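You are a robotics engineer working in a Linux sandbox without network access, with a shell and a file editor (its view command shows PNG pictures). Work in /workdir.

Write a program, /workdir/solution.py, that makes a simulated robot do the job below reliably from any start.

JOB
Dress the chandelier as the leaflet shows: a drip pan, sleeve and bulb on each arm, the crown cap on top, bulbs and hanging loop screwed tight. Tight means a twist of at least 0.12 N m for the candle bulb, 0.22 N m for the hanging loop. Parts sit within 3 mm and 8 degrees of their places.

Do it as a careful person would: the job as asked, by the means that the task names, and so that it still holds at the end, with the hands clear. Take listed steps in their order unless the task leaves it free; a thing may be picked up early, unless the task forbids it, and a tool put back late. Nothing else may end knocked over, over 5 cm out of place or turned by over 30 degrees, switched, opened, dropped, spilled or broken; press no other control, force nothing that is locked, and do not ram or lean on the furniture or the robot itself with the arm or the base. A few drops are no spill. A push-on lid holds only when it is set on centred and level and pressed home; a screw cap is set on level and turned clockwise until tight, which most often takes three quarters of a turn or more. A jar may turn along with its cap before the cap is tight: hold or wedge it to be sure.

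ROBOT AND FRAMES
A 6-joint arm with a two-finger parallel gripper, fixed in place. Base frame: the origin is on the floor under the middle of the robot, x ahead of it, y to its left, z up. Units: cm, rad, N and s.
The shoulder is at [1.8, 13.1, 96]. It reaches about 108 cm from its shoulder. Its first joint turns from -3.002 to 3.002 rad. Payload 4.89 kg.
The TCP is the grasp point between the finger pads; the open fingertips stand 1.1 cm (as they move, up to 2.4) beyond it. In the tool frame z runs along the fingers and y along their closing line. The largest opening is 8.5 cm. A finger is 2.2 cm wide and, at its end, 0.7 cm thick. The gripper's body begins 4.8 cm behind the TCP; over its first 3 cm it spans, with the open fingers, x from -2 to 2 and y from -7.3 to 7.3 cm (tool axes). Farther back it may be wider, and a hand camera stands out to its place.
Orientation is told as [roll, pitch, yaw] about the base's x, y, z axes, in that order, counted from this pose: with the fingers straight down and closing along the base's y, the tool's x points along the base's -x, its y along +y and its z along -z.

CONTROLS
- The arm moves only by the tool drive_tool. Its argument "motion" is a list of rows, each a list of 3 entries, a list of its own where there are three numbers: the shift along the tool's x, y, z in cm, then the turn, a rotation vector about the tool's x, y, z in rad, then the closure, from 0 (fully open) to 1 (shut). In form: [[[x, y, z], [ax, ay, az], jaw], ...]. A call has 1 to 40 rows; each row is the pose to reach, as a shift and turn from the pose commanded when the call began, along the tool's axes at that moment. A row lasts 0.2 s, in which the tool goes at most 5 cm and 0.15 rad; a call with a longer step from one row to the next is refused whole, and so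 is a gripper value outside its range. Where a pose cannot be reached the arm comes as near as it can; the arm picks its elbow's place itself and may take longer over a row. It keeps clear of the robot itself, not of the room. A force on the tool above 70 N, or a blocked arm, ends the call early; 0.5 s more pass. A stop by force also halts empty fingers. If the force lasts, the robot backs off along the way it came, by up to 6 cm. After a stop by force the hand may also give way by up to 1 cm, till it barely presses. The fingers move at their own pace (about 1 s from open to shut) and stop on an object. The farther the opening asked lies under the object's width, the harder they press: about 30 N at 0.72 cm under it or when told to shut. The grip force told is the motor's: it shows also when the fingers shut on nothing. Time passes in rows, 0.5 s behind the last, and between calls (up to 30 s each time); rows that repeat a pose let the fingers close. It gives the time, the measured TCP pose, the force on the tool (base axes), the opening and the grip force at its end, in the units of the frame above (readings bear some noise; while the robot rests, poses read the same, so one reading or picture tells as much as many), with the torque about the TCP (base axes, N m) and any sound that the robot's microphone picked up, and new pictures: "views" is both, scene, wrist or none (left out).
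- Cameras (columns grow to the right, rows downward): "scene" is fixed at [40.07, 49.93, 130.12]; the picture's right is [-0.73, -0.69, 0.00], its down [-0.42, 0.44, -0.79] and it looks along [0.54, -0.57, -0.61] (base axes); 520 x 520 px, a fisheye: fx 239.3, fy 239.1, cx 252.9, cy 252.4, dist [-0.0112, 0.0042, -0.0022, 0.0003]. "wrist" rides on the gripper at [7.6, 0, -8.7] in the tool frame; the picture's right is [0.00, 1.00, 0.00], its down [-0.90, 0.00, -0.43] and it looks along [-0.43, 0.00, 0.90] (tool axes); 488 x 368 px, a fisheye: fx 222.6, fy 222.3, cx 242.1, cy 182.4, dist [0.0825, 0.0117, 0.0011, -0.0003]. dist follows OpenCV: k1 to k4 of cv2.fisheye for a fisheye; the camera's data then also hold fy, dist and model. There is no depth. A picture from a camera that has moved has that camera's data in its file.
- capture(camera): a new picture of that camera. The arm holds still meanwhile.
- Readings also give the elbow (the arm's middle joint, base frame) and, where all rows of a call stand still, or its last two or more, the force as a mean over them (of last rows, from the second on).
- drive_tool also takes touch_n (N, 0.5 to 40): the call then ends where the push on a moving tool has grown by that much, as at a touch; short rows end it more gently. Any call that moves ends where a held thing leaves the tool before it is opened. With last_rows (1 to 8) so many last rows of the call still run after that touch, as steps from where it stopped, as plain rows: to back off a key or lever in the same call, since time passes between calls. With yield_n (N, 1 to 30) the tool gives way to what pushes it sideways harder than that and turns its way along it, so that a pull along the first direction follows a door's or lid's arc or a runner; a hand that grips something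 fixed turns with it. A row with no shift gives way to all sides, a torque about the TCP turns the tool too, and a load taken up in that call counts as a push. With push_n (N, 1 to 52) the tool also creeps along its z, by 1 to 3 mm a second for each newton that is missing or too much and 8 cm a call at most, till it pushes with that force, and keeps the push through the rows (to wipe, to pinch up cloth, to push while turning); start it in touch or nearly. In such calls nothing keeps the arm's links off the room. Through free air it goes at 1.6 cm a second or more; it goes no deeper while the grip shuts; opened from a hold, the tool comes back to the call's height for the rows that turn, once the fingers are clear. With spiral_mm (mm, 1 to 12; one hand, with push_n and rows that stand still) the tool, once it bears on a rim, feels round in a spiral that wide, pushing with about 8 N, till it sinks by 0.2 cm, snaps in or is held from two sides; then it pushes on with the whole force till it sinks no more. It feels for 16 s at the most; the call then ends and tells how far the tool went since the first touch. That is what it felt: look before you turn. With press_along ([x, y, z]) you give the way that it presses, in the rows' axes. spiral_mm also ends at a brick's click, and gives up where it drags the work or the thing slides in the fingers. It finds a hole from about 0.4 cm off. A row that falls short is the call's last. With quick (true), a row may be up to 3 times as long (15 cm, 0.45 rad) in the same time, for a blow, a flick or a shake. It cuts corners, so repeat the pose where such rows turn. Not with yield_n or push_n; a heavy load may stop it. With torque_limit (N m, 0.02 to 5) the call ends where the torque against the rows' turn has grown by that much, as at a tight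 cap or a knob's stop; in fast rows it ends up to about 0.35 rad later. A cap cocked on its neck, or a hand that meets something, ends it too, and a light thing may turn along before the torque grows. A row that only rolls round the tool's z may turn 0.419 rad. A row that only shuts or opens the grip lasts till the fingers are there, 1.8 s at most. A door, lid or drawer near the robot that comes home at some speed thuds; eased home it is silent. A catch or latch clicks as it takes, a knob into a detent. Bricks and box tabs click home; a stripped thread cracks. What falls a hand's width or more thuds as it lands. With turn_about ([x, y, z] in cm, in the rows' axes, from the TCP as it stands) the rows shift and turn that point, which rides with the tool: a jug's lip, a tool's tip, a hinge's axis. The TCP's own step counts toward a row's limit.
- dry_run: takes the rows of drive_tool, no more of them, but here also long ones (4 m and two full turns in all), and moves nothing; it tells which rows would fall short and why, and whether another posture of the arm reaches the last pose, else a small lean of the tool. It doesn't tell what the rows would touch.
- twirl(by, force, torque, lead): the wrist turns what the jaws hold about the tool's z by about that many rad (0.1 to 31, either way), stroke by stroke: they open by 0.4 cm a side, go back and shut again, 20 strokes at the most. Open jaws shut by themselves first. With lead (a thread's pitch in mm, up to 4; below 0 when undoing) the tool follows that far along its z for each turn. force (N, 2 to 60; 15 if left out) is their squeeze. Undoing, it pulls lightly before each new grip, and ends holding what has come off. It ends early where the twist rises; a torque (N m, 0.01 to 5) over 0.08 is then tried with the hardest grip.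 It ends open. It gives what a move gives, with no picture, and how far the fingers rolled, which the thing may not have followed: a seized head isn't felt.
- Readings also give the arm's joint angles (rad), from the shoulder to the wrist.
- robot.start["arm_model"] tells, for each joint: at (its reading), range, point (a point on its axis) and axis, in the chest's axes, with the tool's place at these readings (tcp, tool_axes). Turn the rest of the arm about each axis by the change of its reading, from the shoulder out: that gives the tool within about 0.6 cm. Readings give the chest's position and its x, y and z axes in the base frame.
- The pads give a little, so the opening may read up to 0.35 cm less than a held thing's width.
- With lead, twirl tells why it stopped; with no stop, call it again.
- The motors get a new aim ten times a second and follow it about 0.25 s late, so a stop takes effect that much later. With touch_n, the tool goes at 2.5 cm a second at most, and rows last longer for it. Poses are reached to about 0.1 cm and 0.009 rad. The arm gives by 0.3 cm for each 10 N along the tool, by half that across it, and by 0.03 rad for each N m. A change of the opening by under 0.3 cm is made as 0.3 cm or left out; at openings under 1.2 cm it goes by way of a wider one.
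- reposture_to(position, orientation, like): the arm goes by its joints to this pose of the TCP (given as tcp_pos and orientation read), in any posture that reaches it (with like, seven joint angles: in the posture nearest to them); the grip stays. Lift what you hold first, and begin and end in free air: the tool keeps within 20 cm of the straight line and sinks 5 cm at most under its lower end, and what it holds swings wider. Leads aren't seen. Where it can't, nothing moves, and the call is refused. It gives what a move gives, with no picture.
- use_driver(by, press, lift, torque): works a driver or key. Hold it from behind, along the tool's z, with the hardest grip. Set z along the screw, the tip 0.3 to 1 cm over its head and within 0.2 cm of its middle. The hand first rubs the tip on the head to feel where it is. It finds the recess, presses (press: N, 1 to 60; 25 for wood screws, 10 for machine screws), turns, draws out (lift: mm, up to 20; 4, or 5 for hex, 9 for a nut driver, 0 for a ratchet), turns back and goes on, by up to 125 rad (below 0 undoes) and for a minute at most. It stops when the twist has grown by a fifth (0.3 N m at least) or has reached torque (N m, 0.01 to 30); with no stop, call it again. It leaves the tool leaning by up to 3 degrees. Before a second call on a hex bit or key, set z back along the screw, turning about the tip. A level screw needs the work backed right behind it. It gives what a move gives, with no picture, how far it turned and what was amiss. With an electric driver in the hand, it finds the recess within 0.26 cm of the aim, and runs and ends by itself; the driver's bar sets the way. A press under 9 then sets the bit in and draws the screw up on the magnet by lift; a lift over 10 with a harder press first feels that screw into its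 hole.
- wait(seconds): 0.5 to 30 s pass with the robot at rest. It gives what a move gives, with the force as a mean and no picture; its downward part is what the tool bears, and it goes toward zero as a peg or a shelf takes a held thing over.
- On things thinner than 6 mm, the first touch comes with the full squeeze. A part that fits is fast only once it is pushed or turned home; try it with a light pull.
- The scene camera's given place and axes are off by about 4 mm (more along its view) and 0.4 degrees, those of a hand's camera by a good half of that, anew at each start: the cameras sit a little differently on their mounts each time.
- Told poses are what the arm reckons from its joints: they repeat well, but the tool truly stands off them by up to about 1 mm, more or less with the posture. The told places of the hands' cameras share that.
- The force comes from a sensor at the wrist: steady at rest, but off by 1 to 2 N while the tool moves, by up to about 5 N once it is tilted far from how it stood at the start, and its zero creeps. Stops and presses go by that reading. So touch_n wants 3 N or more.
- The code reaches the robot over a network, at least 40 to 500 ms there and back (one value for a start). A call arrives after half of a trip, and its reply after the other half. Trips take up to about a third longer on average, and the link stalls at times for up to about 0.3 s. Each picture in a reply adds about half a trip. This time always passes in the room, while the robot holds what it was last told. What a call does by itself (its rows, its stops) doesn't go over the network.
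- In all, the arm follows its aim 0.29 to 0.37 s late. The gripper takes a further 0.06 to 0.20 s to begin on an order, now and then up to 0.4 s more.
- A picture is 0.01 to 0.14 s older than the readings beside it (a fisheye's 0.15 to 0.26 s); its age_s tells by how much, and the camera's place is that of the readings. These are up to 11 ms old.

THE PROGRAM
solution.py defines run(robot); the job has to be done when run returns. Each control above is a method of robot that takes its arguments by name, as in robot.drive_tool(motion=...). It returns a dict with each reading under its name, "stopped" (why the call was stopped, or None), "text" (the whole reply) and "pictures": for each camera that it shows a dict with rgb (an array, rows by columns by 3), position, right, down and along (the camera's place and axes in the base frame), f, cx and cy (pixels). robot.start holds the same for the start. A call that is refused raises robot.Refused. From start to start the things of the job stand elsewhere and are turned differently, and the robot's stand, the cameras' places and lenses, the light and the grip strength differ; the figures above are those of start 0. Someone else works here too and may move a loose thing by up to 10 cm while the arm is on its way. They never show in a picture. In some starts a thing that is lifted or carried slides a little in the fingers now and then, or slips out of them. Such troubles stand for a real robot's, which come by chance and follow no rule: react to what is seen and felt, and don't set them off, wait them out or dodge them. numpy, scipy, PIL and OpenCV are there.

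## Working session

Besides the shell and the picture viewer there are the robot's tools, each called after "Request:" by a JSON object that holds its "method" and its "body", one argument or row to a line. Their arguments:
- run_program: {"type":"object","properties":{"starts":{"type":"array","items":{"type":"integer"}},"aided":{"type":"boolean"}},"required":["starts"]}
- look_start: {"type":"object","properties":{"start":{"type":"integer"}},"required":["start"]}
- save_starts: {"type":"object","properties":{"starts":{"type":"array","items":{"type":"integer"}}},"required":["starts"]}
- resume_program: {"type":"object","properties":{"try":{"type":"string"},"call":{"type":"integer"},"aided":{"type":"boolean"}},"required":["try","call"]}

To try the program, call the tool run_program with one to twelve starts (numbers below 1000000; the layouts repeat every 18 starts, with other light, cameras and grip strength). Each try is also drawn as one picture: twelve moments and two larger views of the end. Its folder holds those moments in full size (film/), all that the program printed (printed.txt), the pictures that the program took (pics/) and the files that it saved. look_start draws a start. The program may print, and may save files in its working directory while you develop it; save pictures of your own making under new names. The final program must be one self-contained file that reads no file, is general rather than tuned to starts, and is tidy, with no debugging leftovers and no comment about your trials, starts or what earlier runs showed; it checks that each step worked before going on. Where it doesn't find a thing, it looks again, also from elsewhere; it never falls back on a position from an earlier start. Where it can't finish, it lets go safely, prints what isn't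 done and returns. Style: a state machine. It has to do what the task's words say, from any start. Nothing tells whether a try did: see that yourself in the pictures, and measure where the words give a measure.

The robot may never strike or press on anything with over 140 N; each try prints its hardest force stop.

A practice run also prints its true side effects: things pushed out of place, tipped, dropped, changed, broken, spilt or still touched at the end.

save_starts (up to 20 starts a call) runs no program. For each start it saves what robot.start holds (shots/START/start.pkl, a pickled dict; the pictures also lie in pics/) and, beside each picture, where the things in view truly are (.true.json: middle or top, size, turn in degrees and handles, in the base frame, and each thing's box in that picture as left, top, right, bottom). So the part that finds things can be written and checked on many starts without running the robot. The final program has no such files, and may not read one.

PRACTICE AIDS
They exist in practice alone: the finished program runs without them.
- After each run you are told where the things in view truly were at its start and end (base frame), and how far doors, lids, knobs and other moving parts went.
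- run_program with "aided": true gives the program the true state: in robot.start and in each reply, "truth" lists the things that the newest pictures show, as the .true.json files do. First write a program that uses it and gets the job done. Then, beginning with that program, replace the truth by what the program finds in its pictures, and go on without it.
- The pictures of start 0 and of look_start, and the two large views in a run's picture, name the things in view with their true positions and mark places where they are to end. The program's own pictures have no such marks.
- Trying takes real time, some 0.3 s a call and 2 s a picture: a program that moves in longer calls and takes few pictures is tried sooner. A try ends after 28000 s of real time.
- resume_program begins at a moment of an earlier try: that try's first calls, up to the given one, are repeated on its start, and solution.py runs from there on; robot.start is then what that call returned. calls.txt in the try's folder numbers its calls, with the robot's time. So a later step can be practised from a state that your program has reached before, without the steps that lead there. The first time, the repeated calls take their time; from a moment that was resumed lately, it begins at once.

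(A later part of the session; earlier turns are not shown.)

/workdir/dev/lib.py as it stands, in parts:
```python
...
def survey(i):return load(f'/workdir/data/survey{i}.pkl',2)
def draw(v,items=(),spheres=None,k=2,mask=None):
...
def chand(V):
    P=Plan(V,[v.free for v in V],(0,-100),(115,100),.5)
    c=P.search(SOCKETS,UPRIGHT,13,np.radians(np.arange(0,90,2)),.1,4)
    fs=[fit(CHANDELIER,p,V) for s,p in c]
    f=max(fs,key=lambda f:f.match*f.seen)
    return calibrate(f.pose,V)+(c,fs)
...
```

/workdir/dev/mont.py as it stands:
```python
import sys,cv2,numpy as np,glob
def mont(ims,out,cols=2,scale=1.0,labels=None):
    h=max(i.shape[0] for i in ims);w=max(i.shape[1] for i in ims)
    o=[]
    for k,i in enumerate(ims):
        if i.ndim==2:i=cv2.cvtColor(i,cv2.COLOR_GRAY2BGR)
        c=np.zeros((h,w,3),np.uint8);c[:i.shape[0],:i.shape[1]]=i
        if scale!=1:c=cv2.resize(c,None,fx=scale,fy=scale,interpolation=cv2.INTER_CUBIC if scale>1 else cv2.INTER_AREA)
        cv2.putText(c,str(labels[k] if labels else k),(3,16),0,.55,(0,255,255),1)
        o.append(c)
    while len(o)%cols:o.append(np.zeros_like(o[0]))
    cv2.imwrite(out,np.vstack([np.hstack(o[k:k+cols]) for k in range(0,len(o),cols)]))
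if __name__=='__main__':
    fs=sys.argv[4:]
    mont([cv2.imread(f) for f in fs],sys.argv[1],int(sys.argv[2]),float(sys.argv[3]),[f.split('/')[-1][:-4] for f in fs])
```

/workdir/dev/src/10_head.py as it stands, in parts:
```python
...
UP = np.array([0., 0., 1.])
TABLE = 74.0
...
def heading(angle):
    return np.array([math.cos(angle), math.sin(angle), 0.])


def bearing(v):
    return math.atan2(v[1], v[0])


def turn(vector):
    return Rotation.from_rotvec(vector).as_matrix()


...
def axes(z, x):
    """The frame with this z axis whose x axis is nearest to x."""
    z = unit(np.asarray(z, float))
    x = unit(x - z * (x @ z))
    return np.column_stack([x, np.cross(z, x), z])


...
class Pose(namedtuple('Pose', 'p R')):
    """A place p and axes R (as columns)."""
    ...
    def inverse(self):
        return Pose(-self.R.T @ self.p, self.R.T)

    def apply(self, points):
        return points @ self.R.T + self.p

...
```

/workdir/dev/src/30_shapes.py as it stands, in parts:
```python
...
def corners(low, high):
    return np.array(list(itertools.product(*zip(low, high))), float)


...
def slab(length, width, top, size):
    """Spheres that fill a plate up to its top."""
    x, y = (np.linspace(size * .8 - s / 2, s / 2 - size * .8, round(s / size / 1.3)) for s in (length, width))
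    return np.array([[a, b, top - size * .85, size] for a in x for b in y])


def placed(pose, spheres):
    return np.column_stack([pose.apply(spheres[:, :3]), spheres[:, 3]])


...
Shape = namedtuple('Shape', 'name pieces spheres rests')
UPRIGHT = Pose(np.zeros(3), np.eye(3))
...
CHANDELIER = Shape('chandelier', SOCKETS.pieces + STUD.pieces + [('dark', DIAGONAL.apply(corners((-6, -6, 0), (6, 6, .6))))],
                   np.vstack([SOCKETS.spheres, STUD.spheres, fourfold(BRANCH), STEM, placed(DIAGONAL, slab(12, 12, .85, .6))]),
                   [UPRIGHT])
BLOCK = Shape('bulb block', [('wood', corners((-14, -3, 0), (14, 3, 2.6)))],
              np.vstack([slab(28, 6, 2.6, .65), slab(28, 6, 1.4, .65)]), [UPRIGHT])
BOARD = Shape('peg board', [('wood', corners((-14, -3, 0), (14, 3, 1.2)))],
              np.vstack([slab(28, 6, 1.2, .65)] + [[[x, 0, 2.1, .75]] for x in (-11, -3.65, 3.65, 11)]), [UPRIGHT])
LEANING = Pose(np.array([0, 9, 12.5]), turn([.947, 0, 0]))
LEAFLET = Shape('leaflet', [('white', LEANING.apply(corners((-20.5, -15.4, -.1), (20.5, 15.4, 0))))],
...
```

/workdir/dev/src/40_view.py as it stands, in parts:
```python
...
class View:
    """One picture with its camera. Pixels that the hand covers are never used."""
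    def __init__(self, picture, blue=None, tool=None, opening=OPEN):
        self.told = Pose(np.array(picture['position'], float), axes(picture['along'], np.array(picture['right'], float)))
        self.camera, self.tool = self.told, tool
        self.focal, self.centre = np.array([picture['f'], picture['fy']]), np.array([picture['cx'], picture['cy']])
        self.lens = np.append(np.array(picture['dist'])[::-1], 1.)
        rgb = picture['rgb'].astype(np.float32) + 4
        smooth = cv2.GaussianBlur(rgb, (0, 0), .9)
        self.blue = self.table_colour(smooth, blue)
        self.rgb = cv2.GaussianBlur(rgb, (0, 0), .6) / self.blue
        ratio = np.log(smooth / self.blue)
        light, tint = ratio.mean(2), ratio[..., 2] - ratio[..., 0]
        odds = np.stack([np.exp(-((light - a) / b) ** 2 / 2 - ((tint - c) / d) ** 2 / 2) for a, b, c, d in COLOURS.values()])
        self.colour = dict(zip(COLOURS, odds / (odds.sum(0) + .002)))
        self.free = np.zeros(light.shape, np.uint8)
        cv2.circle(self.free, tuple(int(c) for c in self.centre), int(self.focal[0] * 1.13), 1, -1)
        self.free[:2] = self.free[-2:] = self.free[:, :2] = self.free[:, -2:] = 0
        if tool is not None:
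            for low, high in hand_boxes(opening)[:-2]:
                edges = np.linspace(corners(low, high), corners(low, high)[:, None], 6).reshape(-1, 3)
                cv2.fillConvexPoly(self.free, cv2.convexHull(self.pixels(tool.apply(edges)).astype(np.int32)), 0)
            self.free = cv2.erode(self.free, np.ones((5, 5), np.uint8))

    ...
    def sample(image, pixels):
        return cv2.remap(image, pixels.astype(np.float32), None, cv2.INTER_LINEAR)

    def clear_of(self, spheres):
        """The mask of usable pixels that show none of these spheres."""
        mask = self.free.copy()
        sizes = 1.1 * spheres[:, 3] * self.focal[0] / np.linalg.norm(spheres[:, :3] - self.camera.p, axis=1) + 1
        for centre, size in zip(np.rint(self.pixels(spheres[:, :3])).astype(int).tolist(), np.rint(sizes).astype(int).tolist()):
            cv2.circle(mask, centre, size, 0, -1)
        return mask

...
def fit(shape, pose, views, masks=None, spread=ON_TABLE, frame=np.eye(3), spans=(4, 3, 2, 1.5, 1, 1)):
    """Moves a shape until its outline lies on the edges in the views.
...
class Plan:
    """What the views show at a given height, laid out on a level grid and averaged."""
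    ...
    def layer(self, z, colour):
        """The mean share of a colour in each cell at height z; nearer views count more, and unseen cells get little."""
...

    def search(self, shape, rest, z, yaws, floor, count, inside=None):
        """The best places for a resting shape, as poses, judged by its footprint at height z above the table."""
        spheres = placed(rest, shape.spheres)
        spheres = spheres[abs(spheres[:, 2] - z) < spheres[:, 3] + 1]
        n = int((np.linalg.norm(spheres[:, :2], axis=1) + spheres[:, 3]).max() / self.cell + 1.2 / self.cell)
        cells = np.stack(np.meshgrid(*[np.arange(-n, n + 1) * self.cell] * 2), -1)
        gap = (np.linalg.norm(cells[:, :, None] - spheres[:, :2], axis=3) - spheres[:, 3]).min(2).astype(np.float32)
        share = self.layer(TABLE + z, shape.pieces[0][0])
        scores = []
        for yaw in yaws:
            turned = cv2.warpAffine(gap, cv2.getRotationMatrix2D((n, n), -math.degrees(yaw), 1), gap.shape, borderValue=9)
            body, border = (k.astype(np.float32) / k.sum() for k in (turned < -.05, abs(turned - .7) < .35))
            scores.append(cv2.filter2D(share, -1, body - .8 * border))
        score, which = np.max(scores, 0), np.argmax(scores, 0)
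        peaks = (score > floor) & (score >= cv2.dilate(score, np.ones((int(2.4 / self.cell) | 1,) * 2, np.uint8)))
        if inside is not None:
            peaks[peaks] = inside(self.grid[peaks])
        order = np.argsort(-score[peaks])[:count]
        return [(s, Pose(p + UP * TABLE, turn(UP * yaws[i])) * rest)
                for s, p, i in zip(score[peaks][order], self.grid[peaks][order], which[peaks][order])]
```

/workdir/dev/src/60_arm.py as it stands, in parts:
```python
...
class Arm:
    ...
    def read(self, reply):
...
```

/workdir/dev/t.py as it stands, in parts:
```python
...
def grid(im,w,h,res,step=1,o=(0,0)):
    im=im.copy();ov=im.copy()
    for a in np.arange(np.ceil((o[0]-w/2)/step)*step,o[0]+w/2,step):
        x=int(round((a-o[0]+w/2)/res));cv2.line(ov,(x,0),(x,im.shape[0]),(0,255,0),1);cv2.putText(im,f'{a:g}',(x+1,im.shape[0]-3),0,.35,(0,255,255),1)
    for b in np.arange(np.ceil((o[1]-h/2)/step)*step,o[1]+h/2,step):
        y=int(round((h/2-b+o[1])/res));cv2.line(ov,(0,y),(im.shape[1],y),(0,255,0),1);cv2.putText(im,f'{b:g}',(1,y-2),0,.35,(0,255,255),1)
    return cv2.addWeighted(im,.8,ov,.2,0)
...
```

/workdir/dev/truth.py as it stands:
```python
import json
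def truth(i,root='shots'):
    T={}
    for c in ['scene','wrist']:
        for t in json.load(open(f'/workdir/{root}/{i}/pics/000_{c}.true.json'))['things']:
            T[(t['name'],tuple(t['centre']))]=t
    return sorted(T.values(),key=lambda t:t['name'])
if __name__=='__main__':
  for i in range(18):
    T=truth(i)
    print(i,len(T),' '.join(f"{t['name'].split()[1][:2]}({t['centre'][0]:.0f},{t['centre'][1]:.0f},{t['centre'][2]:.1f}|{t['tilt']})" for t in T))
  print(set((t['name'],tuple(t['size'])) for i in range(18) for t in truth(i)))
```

View /workdir/dev/m.png

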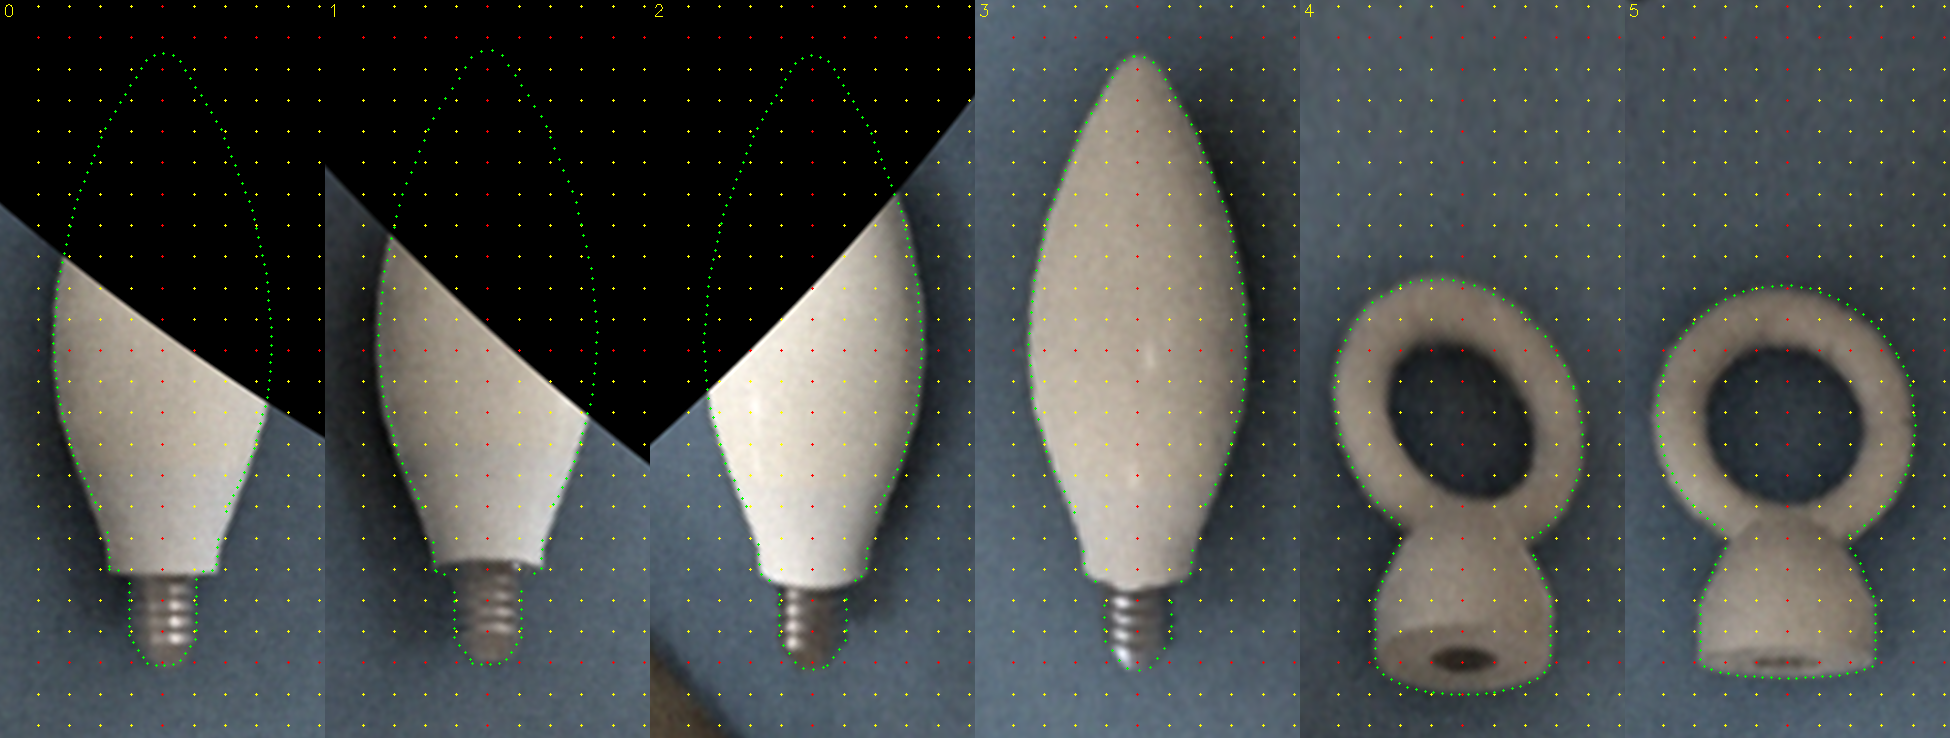

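```bash
cd /workdir/dev
cat > t4.py <<'E'
from lib import *
ims=[]
for i in range(18):
    V=survey(i);f,seat,_,_=chand(V);C=f.pose
    M=[v.clear_of(placed(C,CHANDELIER.spheres)) for v in V]
    P=Plan(V,M,C.p-85,C.p+85,.5)
    L=P.layer(74,'table');n,l,st,_=cv2.connectedComponentsWithStats(cv2.morphologyEx((L>.4).astype(np.uint8),cv2.MORPH_OPEN,np.ones((5,5))));k=1+np.argmax(st[1:,4])
    r=cv2.minAreaRect(P.grid[l==k][:,:2].astype(np.float32))
    out=f'{i} table {np.round(r[0],1)} {np.round(r[1],1)} {r[2]:.1f}'
    back=heading(math.radians(r[2]+(90 if r[1][0]>r[1][1] else 0)));back*=np.sign(back[:2]@r[0]);T=Pose(np.array([*r[0],74]),axes(UP,np.cross(back,UP)))
    inside=lambda p:(abs((p-T.p)@T.R)[...,:2]<(max(r[1])/2-1,min(r[1])/2-1)).all(-1)
    out+=f' ch {T.inverse().apply(C.p)[:2].round(1)}'
    for z,S in((2.,BLOCK),):
      for s,p in P.search(S,UPRIGHT,z,np.radians(np.arange(0,180,5)),.2,3,inside):
        fs=[fit(Q,p,V,M,spans=(6,4,3,2,1,1)) for Q in(BLOCK,BOARD)];g=max(fs,key=lambda f:f.match);q=T.inverse()*g.pose
        out+=f' | {s:.2f} {fs[0].match:.2f}/{fs[1].match:.2f} {q.p[:2].round(1)} {math.degrees(bearing(q.R[:,0]))%180:.0f}'
    print(out)
    pix,w=P.maps[74];col=sum(View.sample(v.raw,a)*x[...,None] for v,a,x in zip(V,pix,w))/(sum(w)[...,None]+1e-6)
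    a,b=np.meshgrid(np.arange(-68,68,.3),np.arange(45,-40,-.3));g=(T.apply(np.stack([a,b,0*a],-1))[...,:2]-P.low)/P.cell
    ims.append(View.sample(col.astype(np.uint8),g)[:,:,::-1].copy())
mont(ims,'m.png',4,1)
E
python3 t4.py
```

```text
0 table [82.8  4.7] [119.5  69.5] 90.0 ch [ -0.3 -11.2] | 0.79 0.82/0.44 [ 25.  -15.1] 84 | 0.65 0.37/0.80 [-22.7 -13.8] 90
1 table [ 69.3 -41.1] [119.5  69.7] 45.0 ch [  0.  -11.5] | 0.79 0.88/0.48 [ 23.5 -14. ] 90 | 0.67 0.30/0.74 [-22.5 -14. ] 90
2 table [ 69. -27.] [119.9  69.9] 44.7 ch [ -0.1 -11.4] | 0.81 0.84/0.42 [ 23.4 -13.8] 90 | 0.71 0.41/0.82 [-22.6 -14. ] 90
3 table [82.9 24.8] [119.5  70. ] 90.0 ch [ -0.2 -11.5] | 0.78 0.84/0.45 [ 23.3 -13.9] 90 | 0.67 0.41/0.70 [-17.8  -9.9] 81
4 table [ 69.2 -40.8] [119.5  69.3] 45.0 ch [ -0.  -11.3] | 0.80 0.89/0.49 [ 23.5 -13.9] 90 | 0.68 0.31/0.75 [-22.4 -13.9] 90
5 table [76.3  5.6] [ 69.3 120.2] 45.0 ch [  0.  -11.3] | 0.77 0.83/0.43 [ 18.5 -14.1] 88 | 0.70 0.43/0.82 [-22.5 -13.8] 90
6 table [ 72.5 -58.8] [119.9  70. ] 45.0 ch [ -0.2 -11.3] | 0.78 0.85/0.48 [24.7 -7.8] 81 | 0.65 0.36/0.77 [-22.7 -13.8] 90
7 table [ 72.9 -51.8] [119.9  70.7] 45.0 ch [ -0.2 -11.7] | 0.80 0.80/0.41 [ 23.3 -14.2] 90 | 0.68 0.41/0.80 [-22.6 -14.1] 90
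8 table [ 68.9 -33.9] [119.9  69.3] 45.0 ch [ -0.2 -11.3] | 0.79 0.88/0.48 [ 23.3 -13.9] 90 | 0.68 0.35/0.78 [-20.9 -15. ] 89
9 table [62.3 55. ] [ 70.  119.9] 45.0 ch [ -0.2 -11.3] | 0.79 0.90/0.49 [ 23.3 -13.8] 90 | 0.66 0.34/0.79 [-22.7 -13.8] 90
10 table [ 58.7 -44.7] [119.9  69.7] 45.0 ch [ -0.2 -11.5] | 0.81 0.84/0.44 [ 23.3 -14. ] 90 | 0.72 0.45/0.80 [-17.5 -12. ] 67
11 table [ 73.1 -15.3] [ 69.  119.5] -0.0 ch [ -0.2 -11.5] | 0.76 0.92/0.49 [ 23.3 -14. ] 90 | 0.65 0.38/0.78 [-22.7 -14.1] 90
12 table [ 60.1 -57.8] [ 69.5 120. ] 90.0 ch [  0.  -11.3] | 0.80 0.87/0.48 [23.5 -7.7] 95 | 0.63 0.29/0.67 [-22.2 -12.1] 89
13 table [87.8  0.1] [120.   69.5] 90.0 ch [ -0.  -11.3] | 0.77 0.92/0.49 [24.7 -8.4] 77 | 0.63 0.41/0.76 [-20.   -7.5] 90
14 table [ 97.6 -20.1] [119.5  69.5] 90.0 ch [ -0.3 -11.2] | 0.72 0.85/0.51 [ 23.2 -13.7] 90 | 0.60 0.45/0.79 [-24.  -18.8] 97 | 0.35 0.29/0.48 [-22.7 -29.3] 97
15 table [ 67.8 -50.1] [119.5  69.5] 90.0 ch [ -0.3 -11.2] | 0.74 0.82/0.46 [28.2 -8.1] 72 | 0.64 0.43/0.74 [-22.8 -13.8] 90
16 table [ 65.6 -44.6] [119.9  69.7] 45.0 ch [ -0.2 -11.5] | 0.80 0.88/0.51 [ 23.3 -14. ] 90 | 0.64 0.34/0.72 [-24.7  -7.6] 98
17 table [ 58.5 -51.6] [119.9  69.3] 45.0 ch [ -0.2 -11.3] | 0.79 0.83/0.44 [ 19.4 -10.2] 86 | 0.68 0.37/0.75 [-22.6 -13.9] 90
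```

View /workdir/dev/m.png

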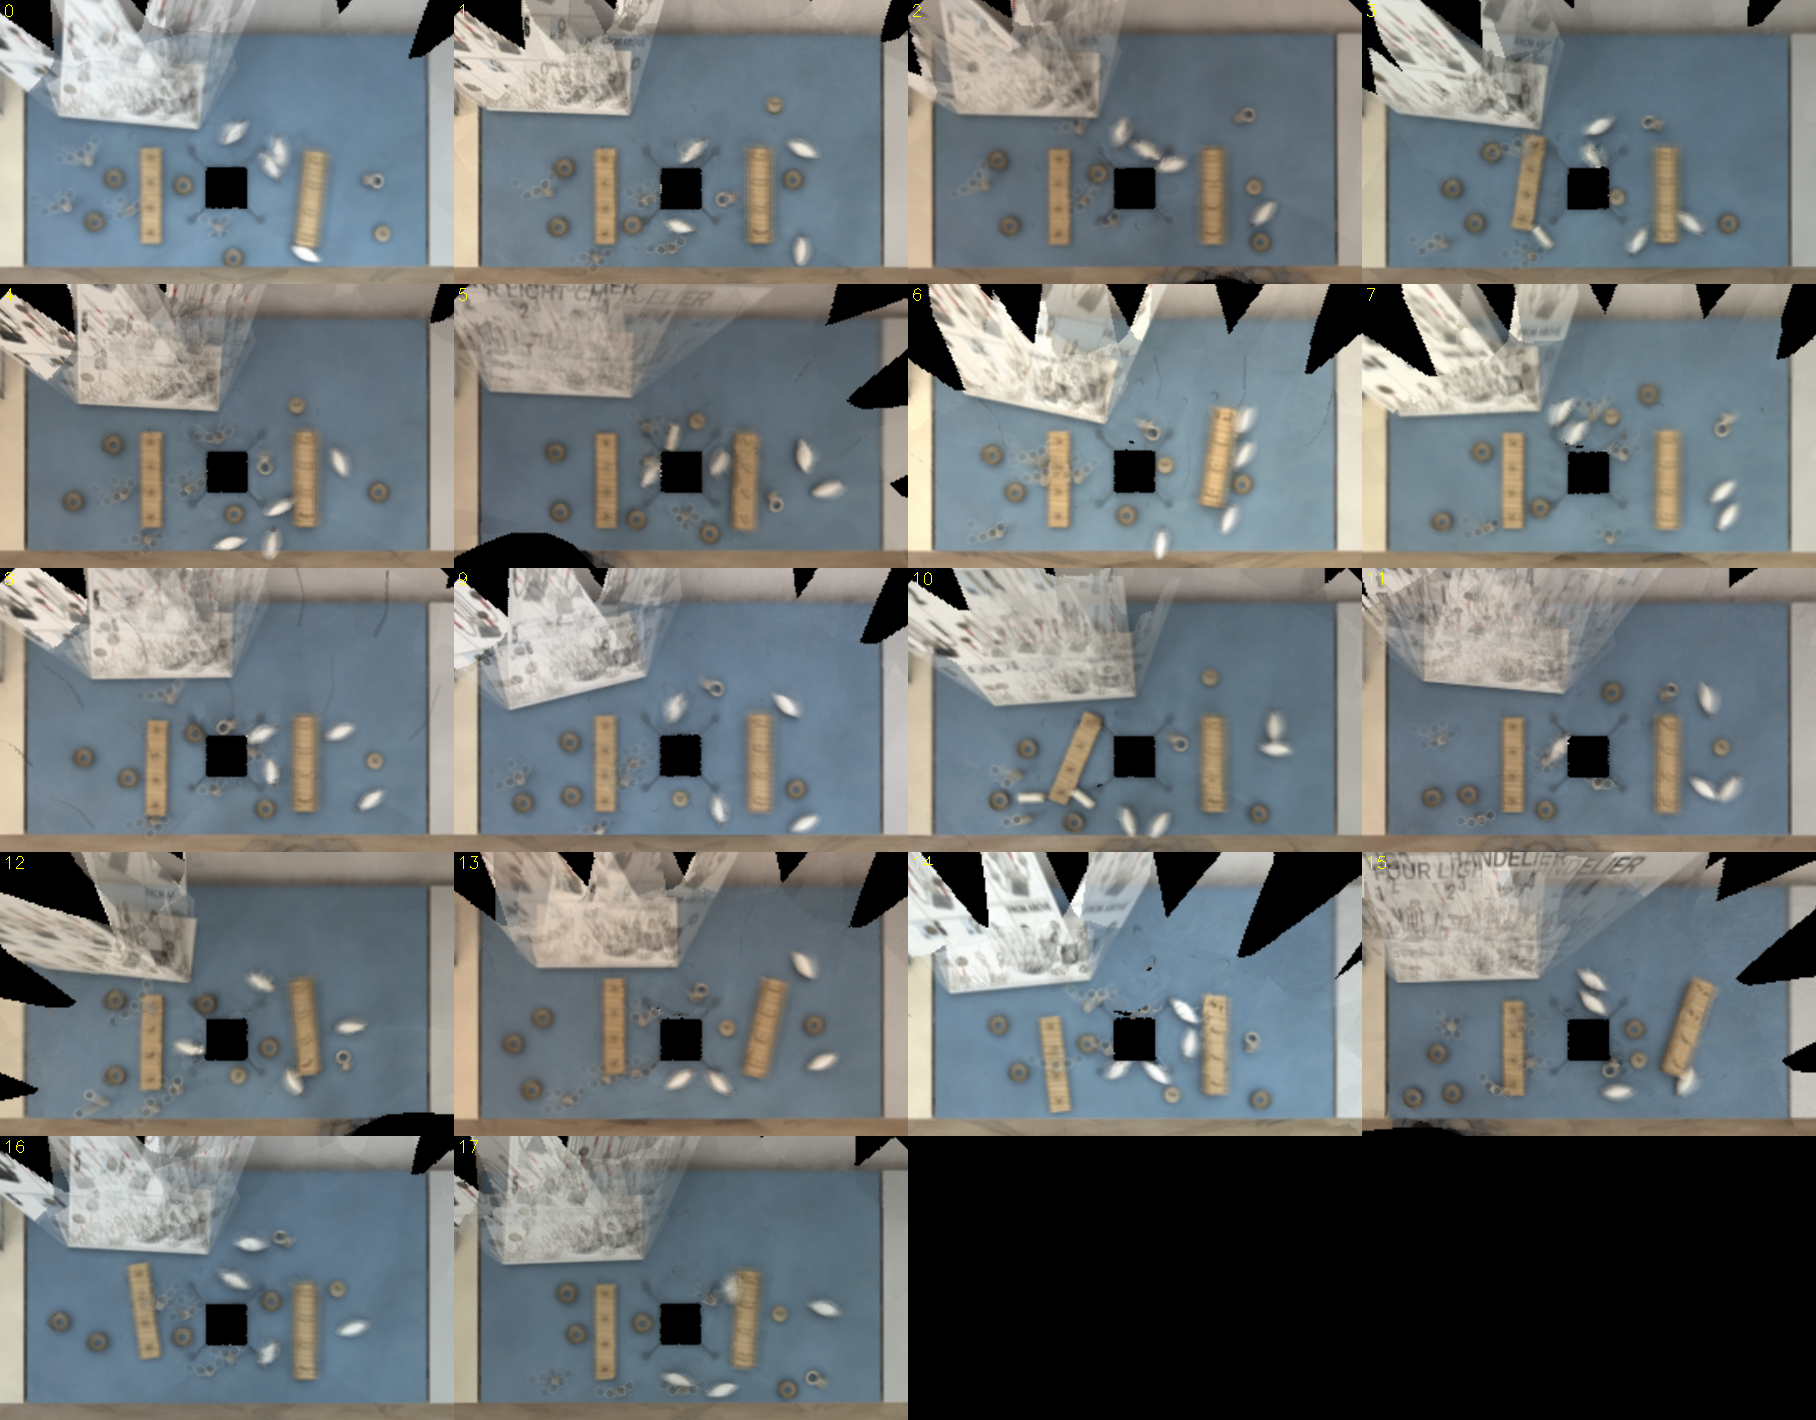

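```bash
cd /workdir/dev; python3 - <<'E'
s=open('src/30_shapes.py').read()
a=s.index("LEANING =")
s=s[:a]+'''LEANING = Pose(UP * 12.7, turn([.947, 0, 0]))
LEAFLET = Shape('leaflet', [('white', LEANING.apply(corners((-20.9, -15.6, -.1), (20.9, 15.6, 0)))),
                            ('white', corners((-20.9, -9.1, 0), (20.9, 9.1, .1)))],
                np.vstack([placed(LEANING, slab(41.8, 31.2, .4, 1.4)), slab(41.8, 18.2, .4, 1.4)]), [UPRIGHT])
'''
open('src/30_shapes.py','w').write(s)
E
cat >> lib.py <<'E'
def table_of(V,M,C):
    P=Plan(V,M,C.p-85,C.p+85,.5)
    L=P.layer(74,'table');n,l,st,_=cv2.connectedComponentsWithStats(cv2.morphologyEx((L>.4).astype(np.uint8),cv2.MORPH_OPEN,np.ones((5,5))));k=1+np.argmax(st[1:,4])
    r=cv2.minAreaRect(P.grid[l==k][:,:2].astype(np.float32))
    back=heading(math.radians(r[2]+(90 if r[1][0]>r[1][1] else 0)));back*=np.sign(back[:2]@r[0]);T=Pose(np.array([*r[0],74]),axes(UP,np.cross(back,UP)))
    return T,P,lambda p:(abs((p-T.p)@T.R)[...,:2]<(max(r[1])/2,min(r[1])/2)).all(-1)
E
cat > t4.py <<'E'
from lib import *
ims=[]
for i in range(18):
    V=survey(i);f,seat,_,_=chand(V);C=f.pose
    M=[v.clear_of(placed(C,CHANDELIER.spheres)) for v in V]
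    T,P,inside=table_of(V,M,C);t=time.time()
    P=Plan(V,M,C.p-85,C.p+85,.7);out=f'{i}';best=[]
    for s,p in P.search(LEAFLET,UPRIGHT,-.5,bearing(T.R[:,0])+np.radians(np.arange(-88,90,4)),.1,4,inside):
        g=fit(LEAFLET,p,V,M,spread=(3,3,.005,1e-4,1e-4,1),spans=(12,8,6,4,3,2,1,1));q=T.inverse()*g.pose;best.append(g)
        out+=f' | {s:.2f} {g.match:.2f} {q.p[:2].round(1)} {math.degrees(bearing(q.R[:,0])):.0f}'
    print(out,f'{time.time()-t:.1f}')
    g=max(best,key=lambda g:g.match);v=min(V,key=lambda v:np.linalg.norm(v.camera.p-g.pose.apply(np.array([15,-25,40]))))
    if i%3==0:ims.append(draw(v,[(LEAFLET,g.pose,(0,0,255))],k=1.3)[::-1,::-1].copy())
mont(ims,'m.png',3,1)
E
python3 t4.py
```

```text
0 | 0.36 0.22 [-31.3  18.6] -5 | 0.36 0.69 [-40.3  30.3] 85 | 0.34 0.42 [-36.6  29.9] -95 | 0.33 0.60 [-28.7  15.6] -7 0.4
1 | 0.34 0.20 [-46.7  22.8] -9 | 0.33 0.25 [-38.4  21.2] -1 | 0.32 0.57 [-36.1  21.1] -1 | 0.32 0.24 [-43.4  22.3] -4 0.4
2 | 0.34 0.25 [-44.7  28.9] -43 | 0.34 0.22 [-36.3  20.5] -1 | 0.33 0.16 [-49.5  19.2] 2 | 0.33 0.20 [-40.1  24.5] -43 0.4
3 | 0.32 0.33 [-47.8  28.5] -48 | 0.32 0.26 [-52.   33.2] -48 | 0.31 0.23 [-44.3  24.7] -48 | 0.31 0.22 [-41.4  20.6] -10 0.3
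4 | 0.35 0.22 [-26.1  18.3] -3 | 0.34 0.21 [-25.4  18.1] -2 | 0.32 0.62 [-35.6  29.7] 87 | 0.30 0.64 [-23.2  15.4] -4 0.4
5 | 0.33 0.50 [-35.6  18.8] -3 | 0.31 0.19 [-45.1  19.3] -3 | 0.31 0.50 [-35.6  18.8] -3 | 0.28 0.11 [-53.9  26.9] -57 0.4
6 | 0.31 0.18 [-31.4  19.2] -15 | 0.31 0.14 [-33.1  18.9] -13 | 0.31 0.19 [-35.4  18.5] -10 | 0.29 0.62 [-27.4  17.5] -12 0.3
7 | 0.35 0.26 [-38.6  15.7] 4 | 0.31 0.14 [-45.8  13.1] 5 | 0.28 0.22 [-49.   12.3] 7 | 0.27 0.15 [-54.7  15.9] -7 0.3
8 | 0.35 0.21 [-22.2  22.4] 0 | 0.32 0.67 [-32.3  32.8] 91 | 0.31 0.18 [-24.8  29. ] 29 | 0.30 0.21 [-24.   27.7] 21 0.3
9 | 0.34 0.68 [-32.8  14.6] 14 | 0.33 0.15 [-37.8  17.1] 11 | 0.32 0.24 [-38.4  21.4] 36 | 0.32 0.21 [-38.2  21.3] 34 0.4
10 | 0.36 0.14 [-33.5  11.6] -2 | 0.35 0.10 [-29.4  13.6] -5 | 0.33 0.23 [-23.1  15. ] 5 | 0.33 0.56 [-21.2  12.3] 3 0.3
11 | 0.34 0.41 [-27.9  18.1] -1 | 0.33 0.59 [-27.9  16.6] -7 | 0.32 0.59 [-27.9  16.6] -7 | 0.30 0.16 [-38.1  18.7] -2 0.4
12 | 0.36 0.19 [-50.8  19.3] -29 | 0.35 0.16 [-50.2  18.5] -23 | 0.33 0.23 [-60.5  21.1] -8 | 0.32 0.17 [-47.2  16.7] -25 0.3
13 | 0.31 0.68 [-22.2  18. ] -1 | 0.31 0.68 [-22.2  18. ] -1 | 0.30 0.06 [-29.6  24.2] 45 | 0.29 0.17 [-31.5  20.8] -8 0.3
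14 | 0.33 0.31 [-37.7  16.1] 12 | 0.32 0.13 [-59.   18.9] -38 | 0.31 0.12 [-54.9  19.5] -40 | 0.30 0.20 [-46.6  15.4] 0 0.3
15 | 0.31 0.54 [-36.5  13.6] 2 | 0.30 0.54 [-36.5  13.6] 2 | 0.30 0.26 [-44.6  13.6] 3 | 0.29 0.14 [-39.9  14.2] -1 0.3
16 | 0.38 0.25 [-28.7  20.8] -3 | 0.35 0.71 [-38.2  32.3] 87 | 0.33 0.63 [-26.2  17.9] -5 | 0.32 0.45 [-35.   32.1] -93 0.4
17 | 0.37 0.62 [-32.5  15.3] 2 | 0.36 0.18 [-39.   18.7] 1 | 0.31 0.69 [-44.8  27.8] 92 | 0.31 0.20 [-42.8  14.9] 1 0.4
```

View /workdir/dev/m.png

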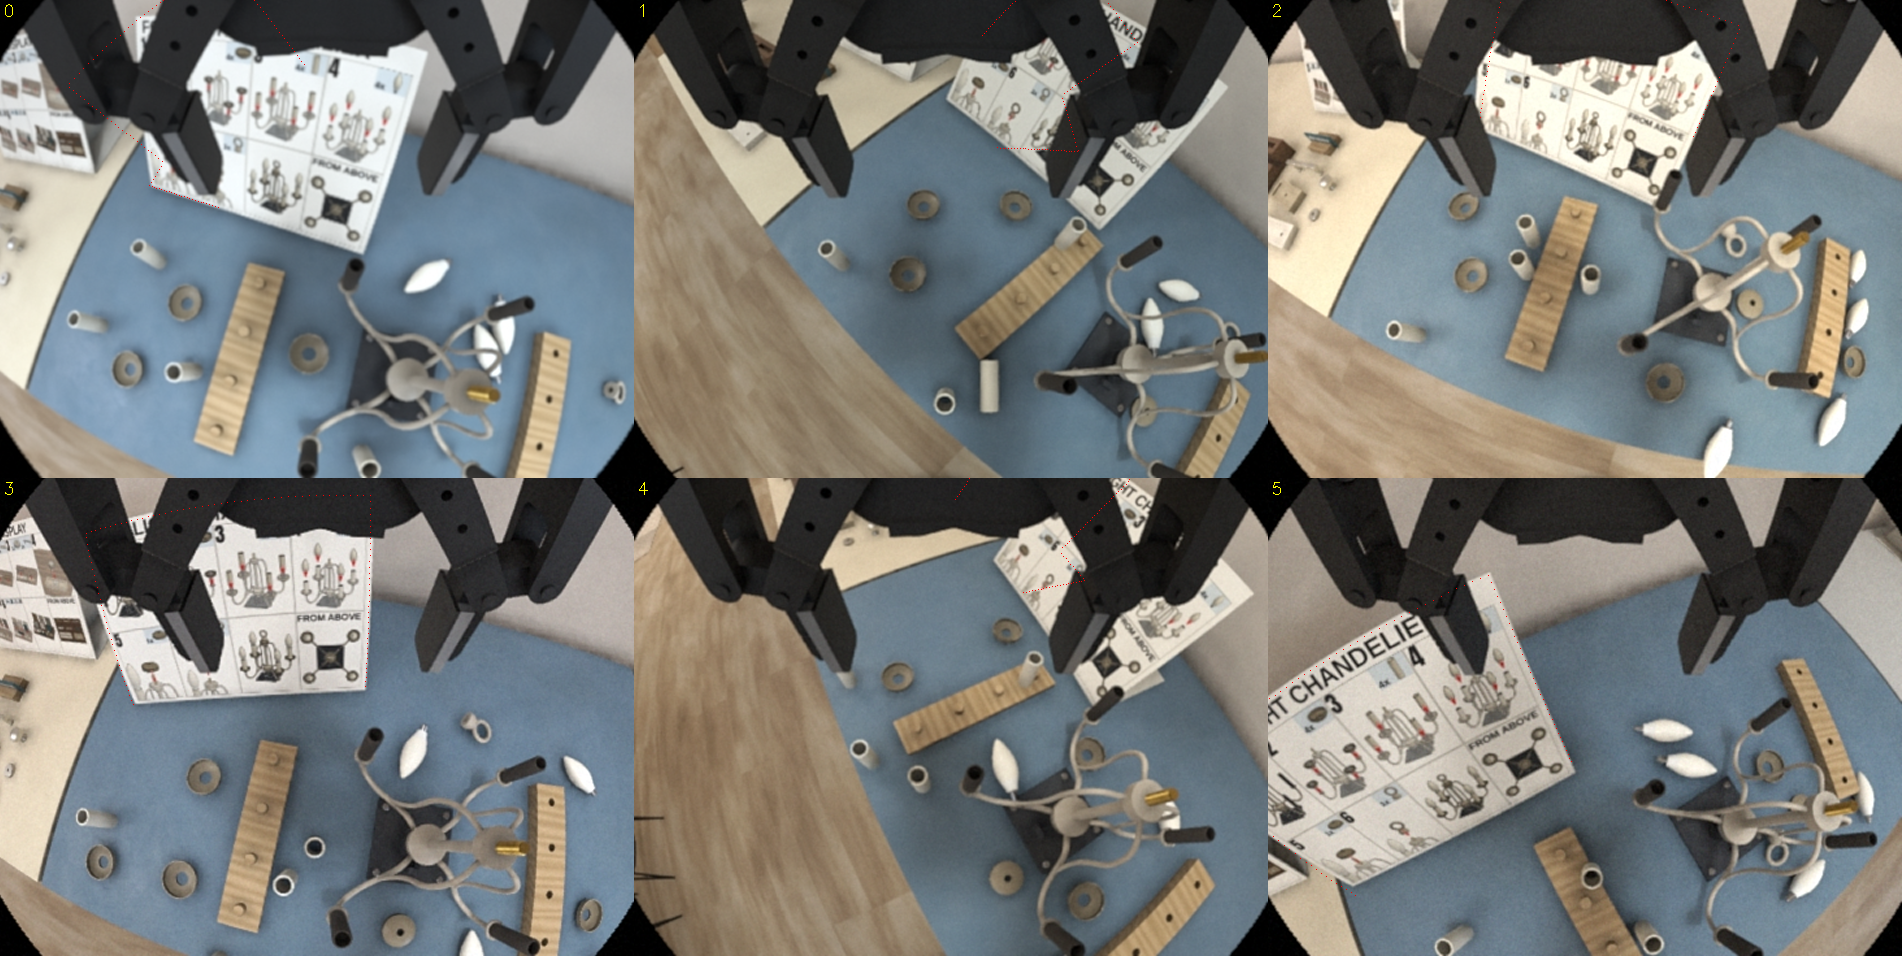

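```bash
cd /workdir/dev; python3 - <<'E'
s=open('src/30_shapes.py').read()
a=s.index("LEANING =")
s=s[:a]+'''LEANING = Pose(np.array([0, 9.1, 12.7]), turn([.947, 0, 0]))
LEAFLET = Shape('leaflet', [('white', LEANING.apply(corners((-20.9, -15.6, -.1), (20.9, 15.6, 0)))),
                            ('white', corners((-20.9, 0, 0), (20.9, 18.2, .1)))],
                placed(LEANING, slab(42.4, 31.8, .4, 1.4)), [UPRIGHT])
'''
open('src/30_shapes.py','w').write(s)
s=open('src/40_view.py').read()
s=s.replace("odds / (odds.sum(0) + .002)))\n","odds / (odds.sum(0) + .002)))\n        self.colour['other'] = 1 - self.colour['table']\n")
s=s.replace("def search(self, shape, rest, z, yaws, floor, count, inside=None):","def search(self, shape, rest, z, yaws, floor, count, inside=None, colour=None):")
s=s.replace("share = self.layer(TABLE + z, shape.pieces[0][0])","share = self.layer(TABLE + z, colour or shape.pieces[0][0])")
open('src/40_view.py','w').write(s)
s=open('lib.py').read()
s=s.replace("lambda p:(abs((p-T.p)@T.R)[...,:2]<(max(r[1])/2,min(r[1])/2)).all(-1)","lambda p,m=0:(abs((p-T.p)@T.R)[...,:2]+m<(max(r[1])/2,min(r[1])/2)).all(-1)")
open('lib.py','w').write(s)
E
cat > t4.py <<'E'
from lib import *
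for i in range(18):
    V=survey(i);f,seat,_,_=chand(V);C=f.pose
    sp=[placed(C,CHANDELIER.spheres)];M=[v.clear_of(sp[0]) for v in V]
    T,P,inside=table_of(V,M,C)
    for s,p in P.search(BLOCK,UPRIGHT,2,np.radians(np.arange(0,180,5)),.45,2,inside):
        g,Q=max([(fit(Q,p,V,M,spans=(6,4,3,2,1,1)),Q) for Q in(BLOCK,BOARD)],key=lambda f:f[0].match);sp.append(placed(g.pose,Q.spheres))
    M=[v.clear_of(np.vstack(sp)) for v in V];t=time.time()
    P=Plan(V,M,C.p-85,C.p+85,.5);out=f'{i}';best=[]
    for s,p in P.search(LEAFLET,UPRIGHT,0,bearing(T.R[:,0])+np.radians(np.arange(-60,61,3)),.1,4,lambda p:inside(p,12),'other'):
        g=fit(LEAFLET,p,V,M,spread=(3,3,.005,1e-4,1e-4,1),spans=(12,8,6,4,3,2,1,1));q=T.inverse()*g.pose;best.append(g)
        out+=f' | {s:.2f} {g.match:.2f} {g.seen:.1f} {q.p[:2].round(1)} {math.degrees(bearing(q.R[:,0])):.0f}'
    print(out,f'{time.time()-t:.1f}')
E
python3 t4.py
```

```text
0 | 0.56 0.60 2.4 [-29.9   6.5] -7 | 0.43 0.09 2.3 [-17.2   6.6] -12 | 0.38 0.17 1.5 [-40.4   8.7] 4 | 0.35 0.16 1.4 [-47.3  10.5] -8 0.5
1 | 0.54 0.58 1.4 [-36.3  12.1] -1 | 0.29 0.35 1.5 [-36.8  14.8] -10 | 0.29 0.34 1.5 [-37.3  15.3] -12 | 0.29 0.15 2.0 [-43.5  21.7] -35 0.5
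2 | 0.51 0.59 2.2 [-31.9  11.5] -1 | 0.33 0.08 4.7 [-5.6  3.3] -29 | 0.32 0.08 4.7 [-5.8  3.2] -30 | 0.30 0.04 5.6 [17.2 -6.5] -18 0.5
3 | 0.53 0.83 1.7 [-35.3   9.7] -7 | 0.51 0.83 1.7 [-35.3   9.7] -7 | 0.47 0.25 1.5 [-39.6  11.1] -10 | 0.44 0.22 1.0 [-47.   13.5] -13 0.5
4 | 0.57 0.64 2.7 [-23.9   6.3] -4 | 0.28 0.22 2.1 [-40.2  20.5] -41 | 0.28 0.20 2.0 [-41.3  21.9] -38 | 0.28 0.22 1.3 [-20.   15.2] 24 0.5
5 | 0.57 0.50 4.0 [-36.1   9.8] -3 | 0.27 0.19 2.8 [-35.5  15.3] 10 | 0.27 0.11 2.5 [-28.7  19.4] 28 | 0.26 0.13 1.8 [-38.6  23.6] 22 0.4
6 | 0.56 0.62 1.0 [-29.3   8.6] -12 | 0.40 0.08 1.5 [-17.2   5.2] -15 | 0.39 0.08 1.7 [-12.9   4.1] -8 | 0.31 0.14 1.4 [-27.9  18.4] -47 0.4
7 | 0.56 0.62 1.4 [-35.5   4.2] 2 | 0.43 0.06 1.1 [-25.4   6.3] 11 | 0.32 0.11 1.7 [-13.1   6.1] -15 | 0.30 0.52 1.2 [-35.6   7.5] 2 0.4
8 | 0.55 0.64 2.7 [-19.7  10.4] -1 | 0.28 0.18 1.5 [-15.7  18.8] 29 | 0.27 0.38 2.3 [-20.1  14.6] -4 | 0.26 0.21 1.2 [-20.8  19.3] 21 0.5
9 | 0.55 0.68 1.9 [-30.7   5.7] 14 | 0.34 0.18 1.7 [-48.2   4.2] 13 | 0.29 0.20 2.0 [-48.2  19. ] -39 | 0.28 0.17 1.6 [-44.7  17. ] -29 0.4
10 | 0.56 0.56 2.1 [-20.7   3.2] 3 | 0.29 0.43 1.8 [-19.6   4.9] 9 | 0.28 0.07 2.6 [4.  7.2] 9 | 0.27 0.15 2.1 [-42.1  22.6] -67 0.4
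11 | 0.56 0.59 3.6 [-28.9   7.6] -7 | 0.39 0.14 4.1 [-11.9   6.2] -5 | 0.38 0.10 3.8 [-14.4   6.3] -5 | 0.35 0.14 2.6 [-41.9   8.8] 2 0.5
12 | 0.50 0.79 2.1 [-31.8   9.2] -6 | 0.48 0.79 2.1 [-31.8   9.2] -6 | 0.45 0.79 2.1 [-31.8   9.2] -6 | 0.43 0.79 2.1 [-31.8   9.2] -6 0.4
13 | 0.51 0.68 1.4 [-22.3   8.9] -1 | 0.31 0.17 1.5 [-33.9  14.3] -15 | 0.29 0.16 1.1 [-26.9  13.1] -4 | 0.27 0.19 1.3 [-40.3  10.1] -2 0.4
14 | 0.55 0.66 1.1 [-34.4   3.1] 5 | 0.45 0.16 0.8 [-39.1   5.8] 8 | 0.41 0.20 0.7 [-46.6   6.5] -0 | 0.31 0.18 1.5 [-47.7  18.6] -54 0.3
15 | 0.55 0.54 3.4 [-36.1   4.5] 2 | 0.32 0.09 3.1 [-18.5   4.3] -7 | 0.30 0.40 3.1 [-35.8   5.6] 5 | 0.27 0.15 2.9 [-46.9  11.6] -19 0.4
16 | 0.58 0.63 2.3 [-26.9   8.8] -5 | 0.41 0.10 2.5 [-10.5   9.2] -3 | 0.39 0.13 2.6 [-1.9 11.5] -1 | 0.29 0.20 1.8 [-43.4  20.8] -29 0.5
17 | 0.56 0.64 2.5 [-32.4   5.7] 1 | 0.28 0.23 1.7 [-31.2  11.3] 18 | 0.27 0.20 2.1 [-36.2  13.7] -17 | 0.27 0.17 1.3 [-31.7  15.8] 29 0.5
```

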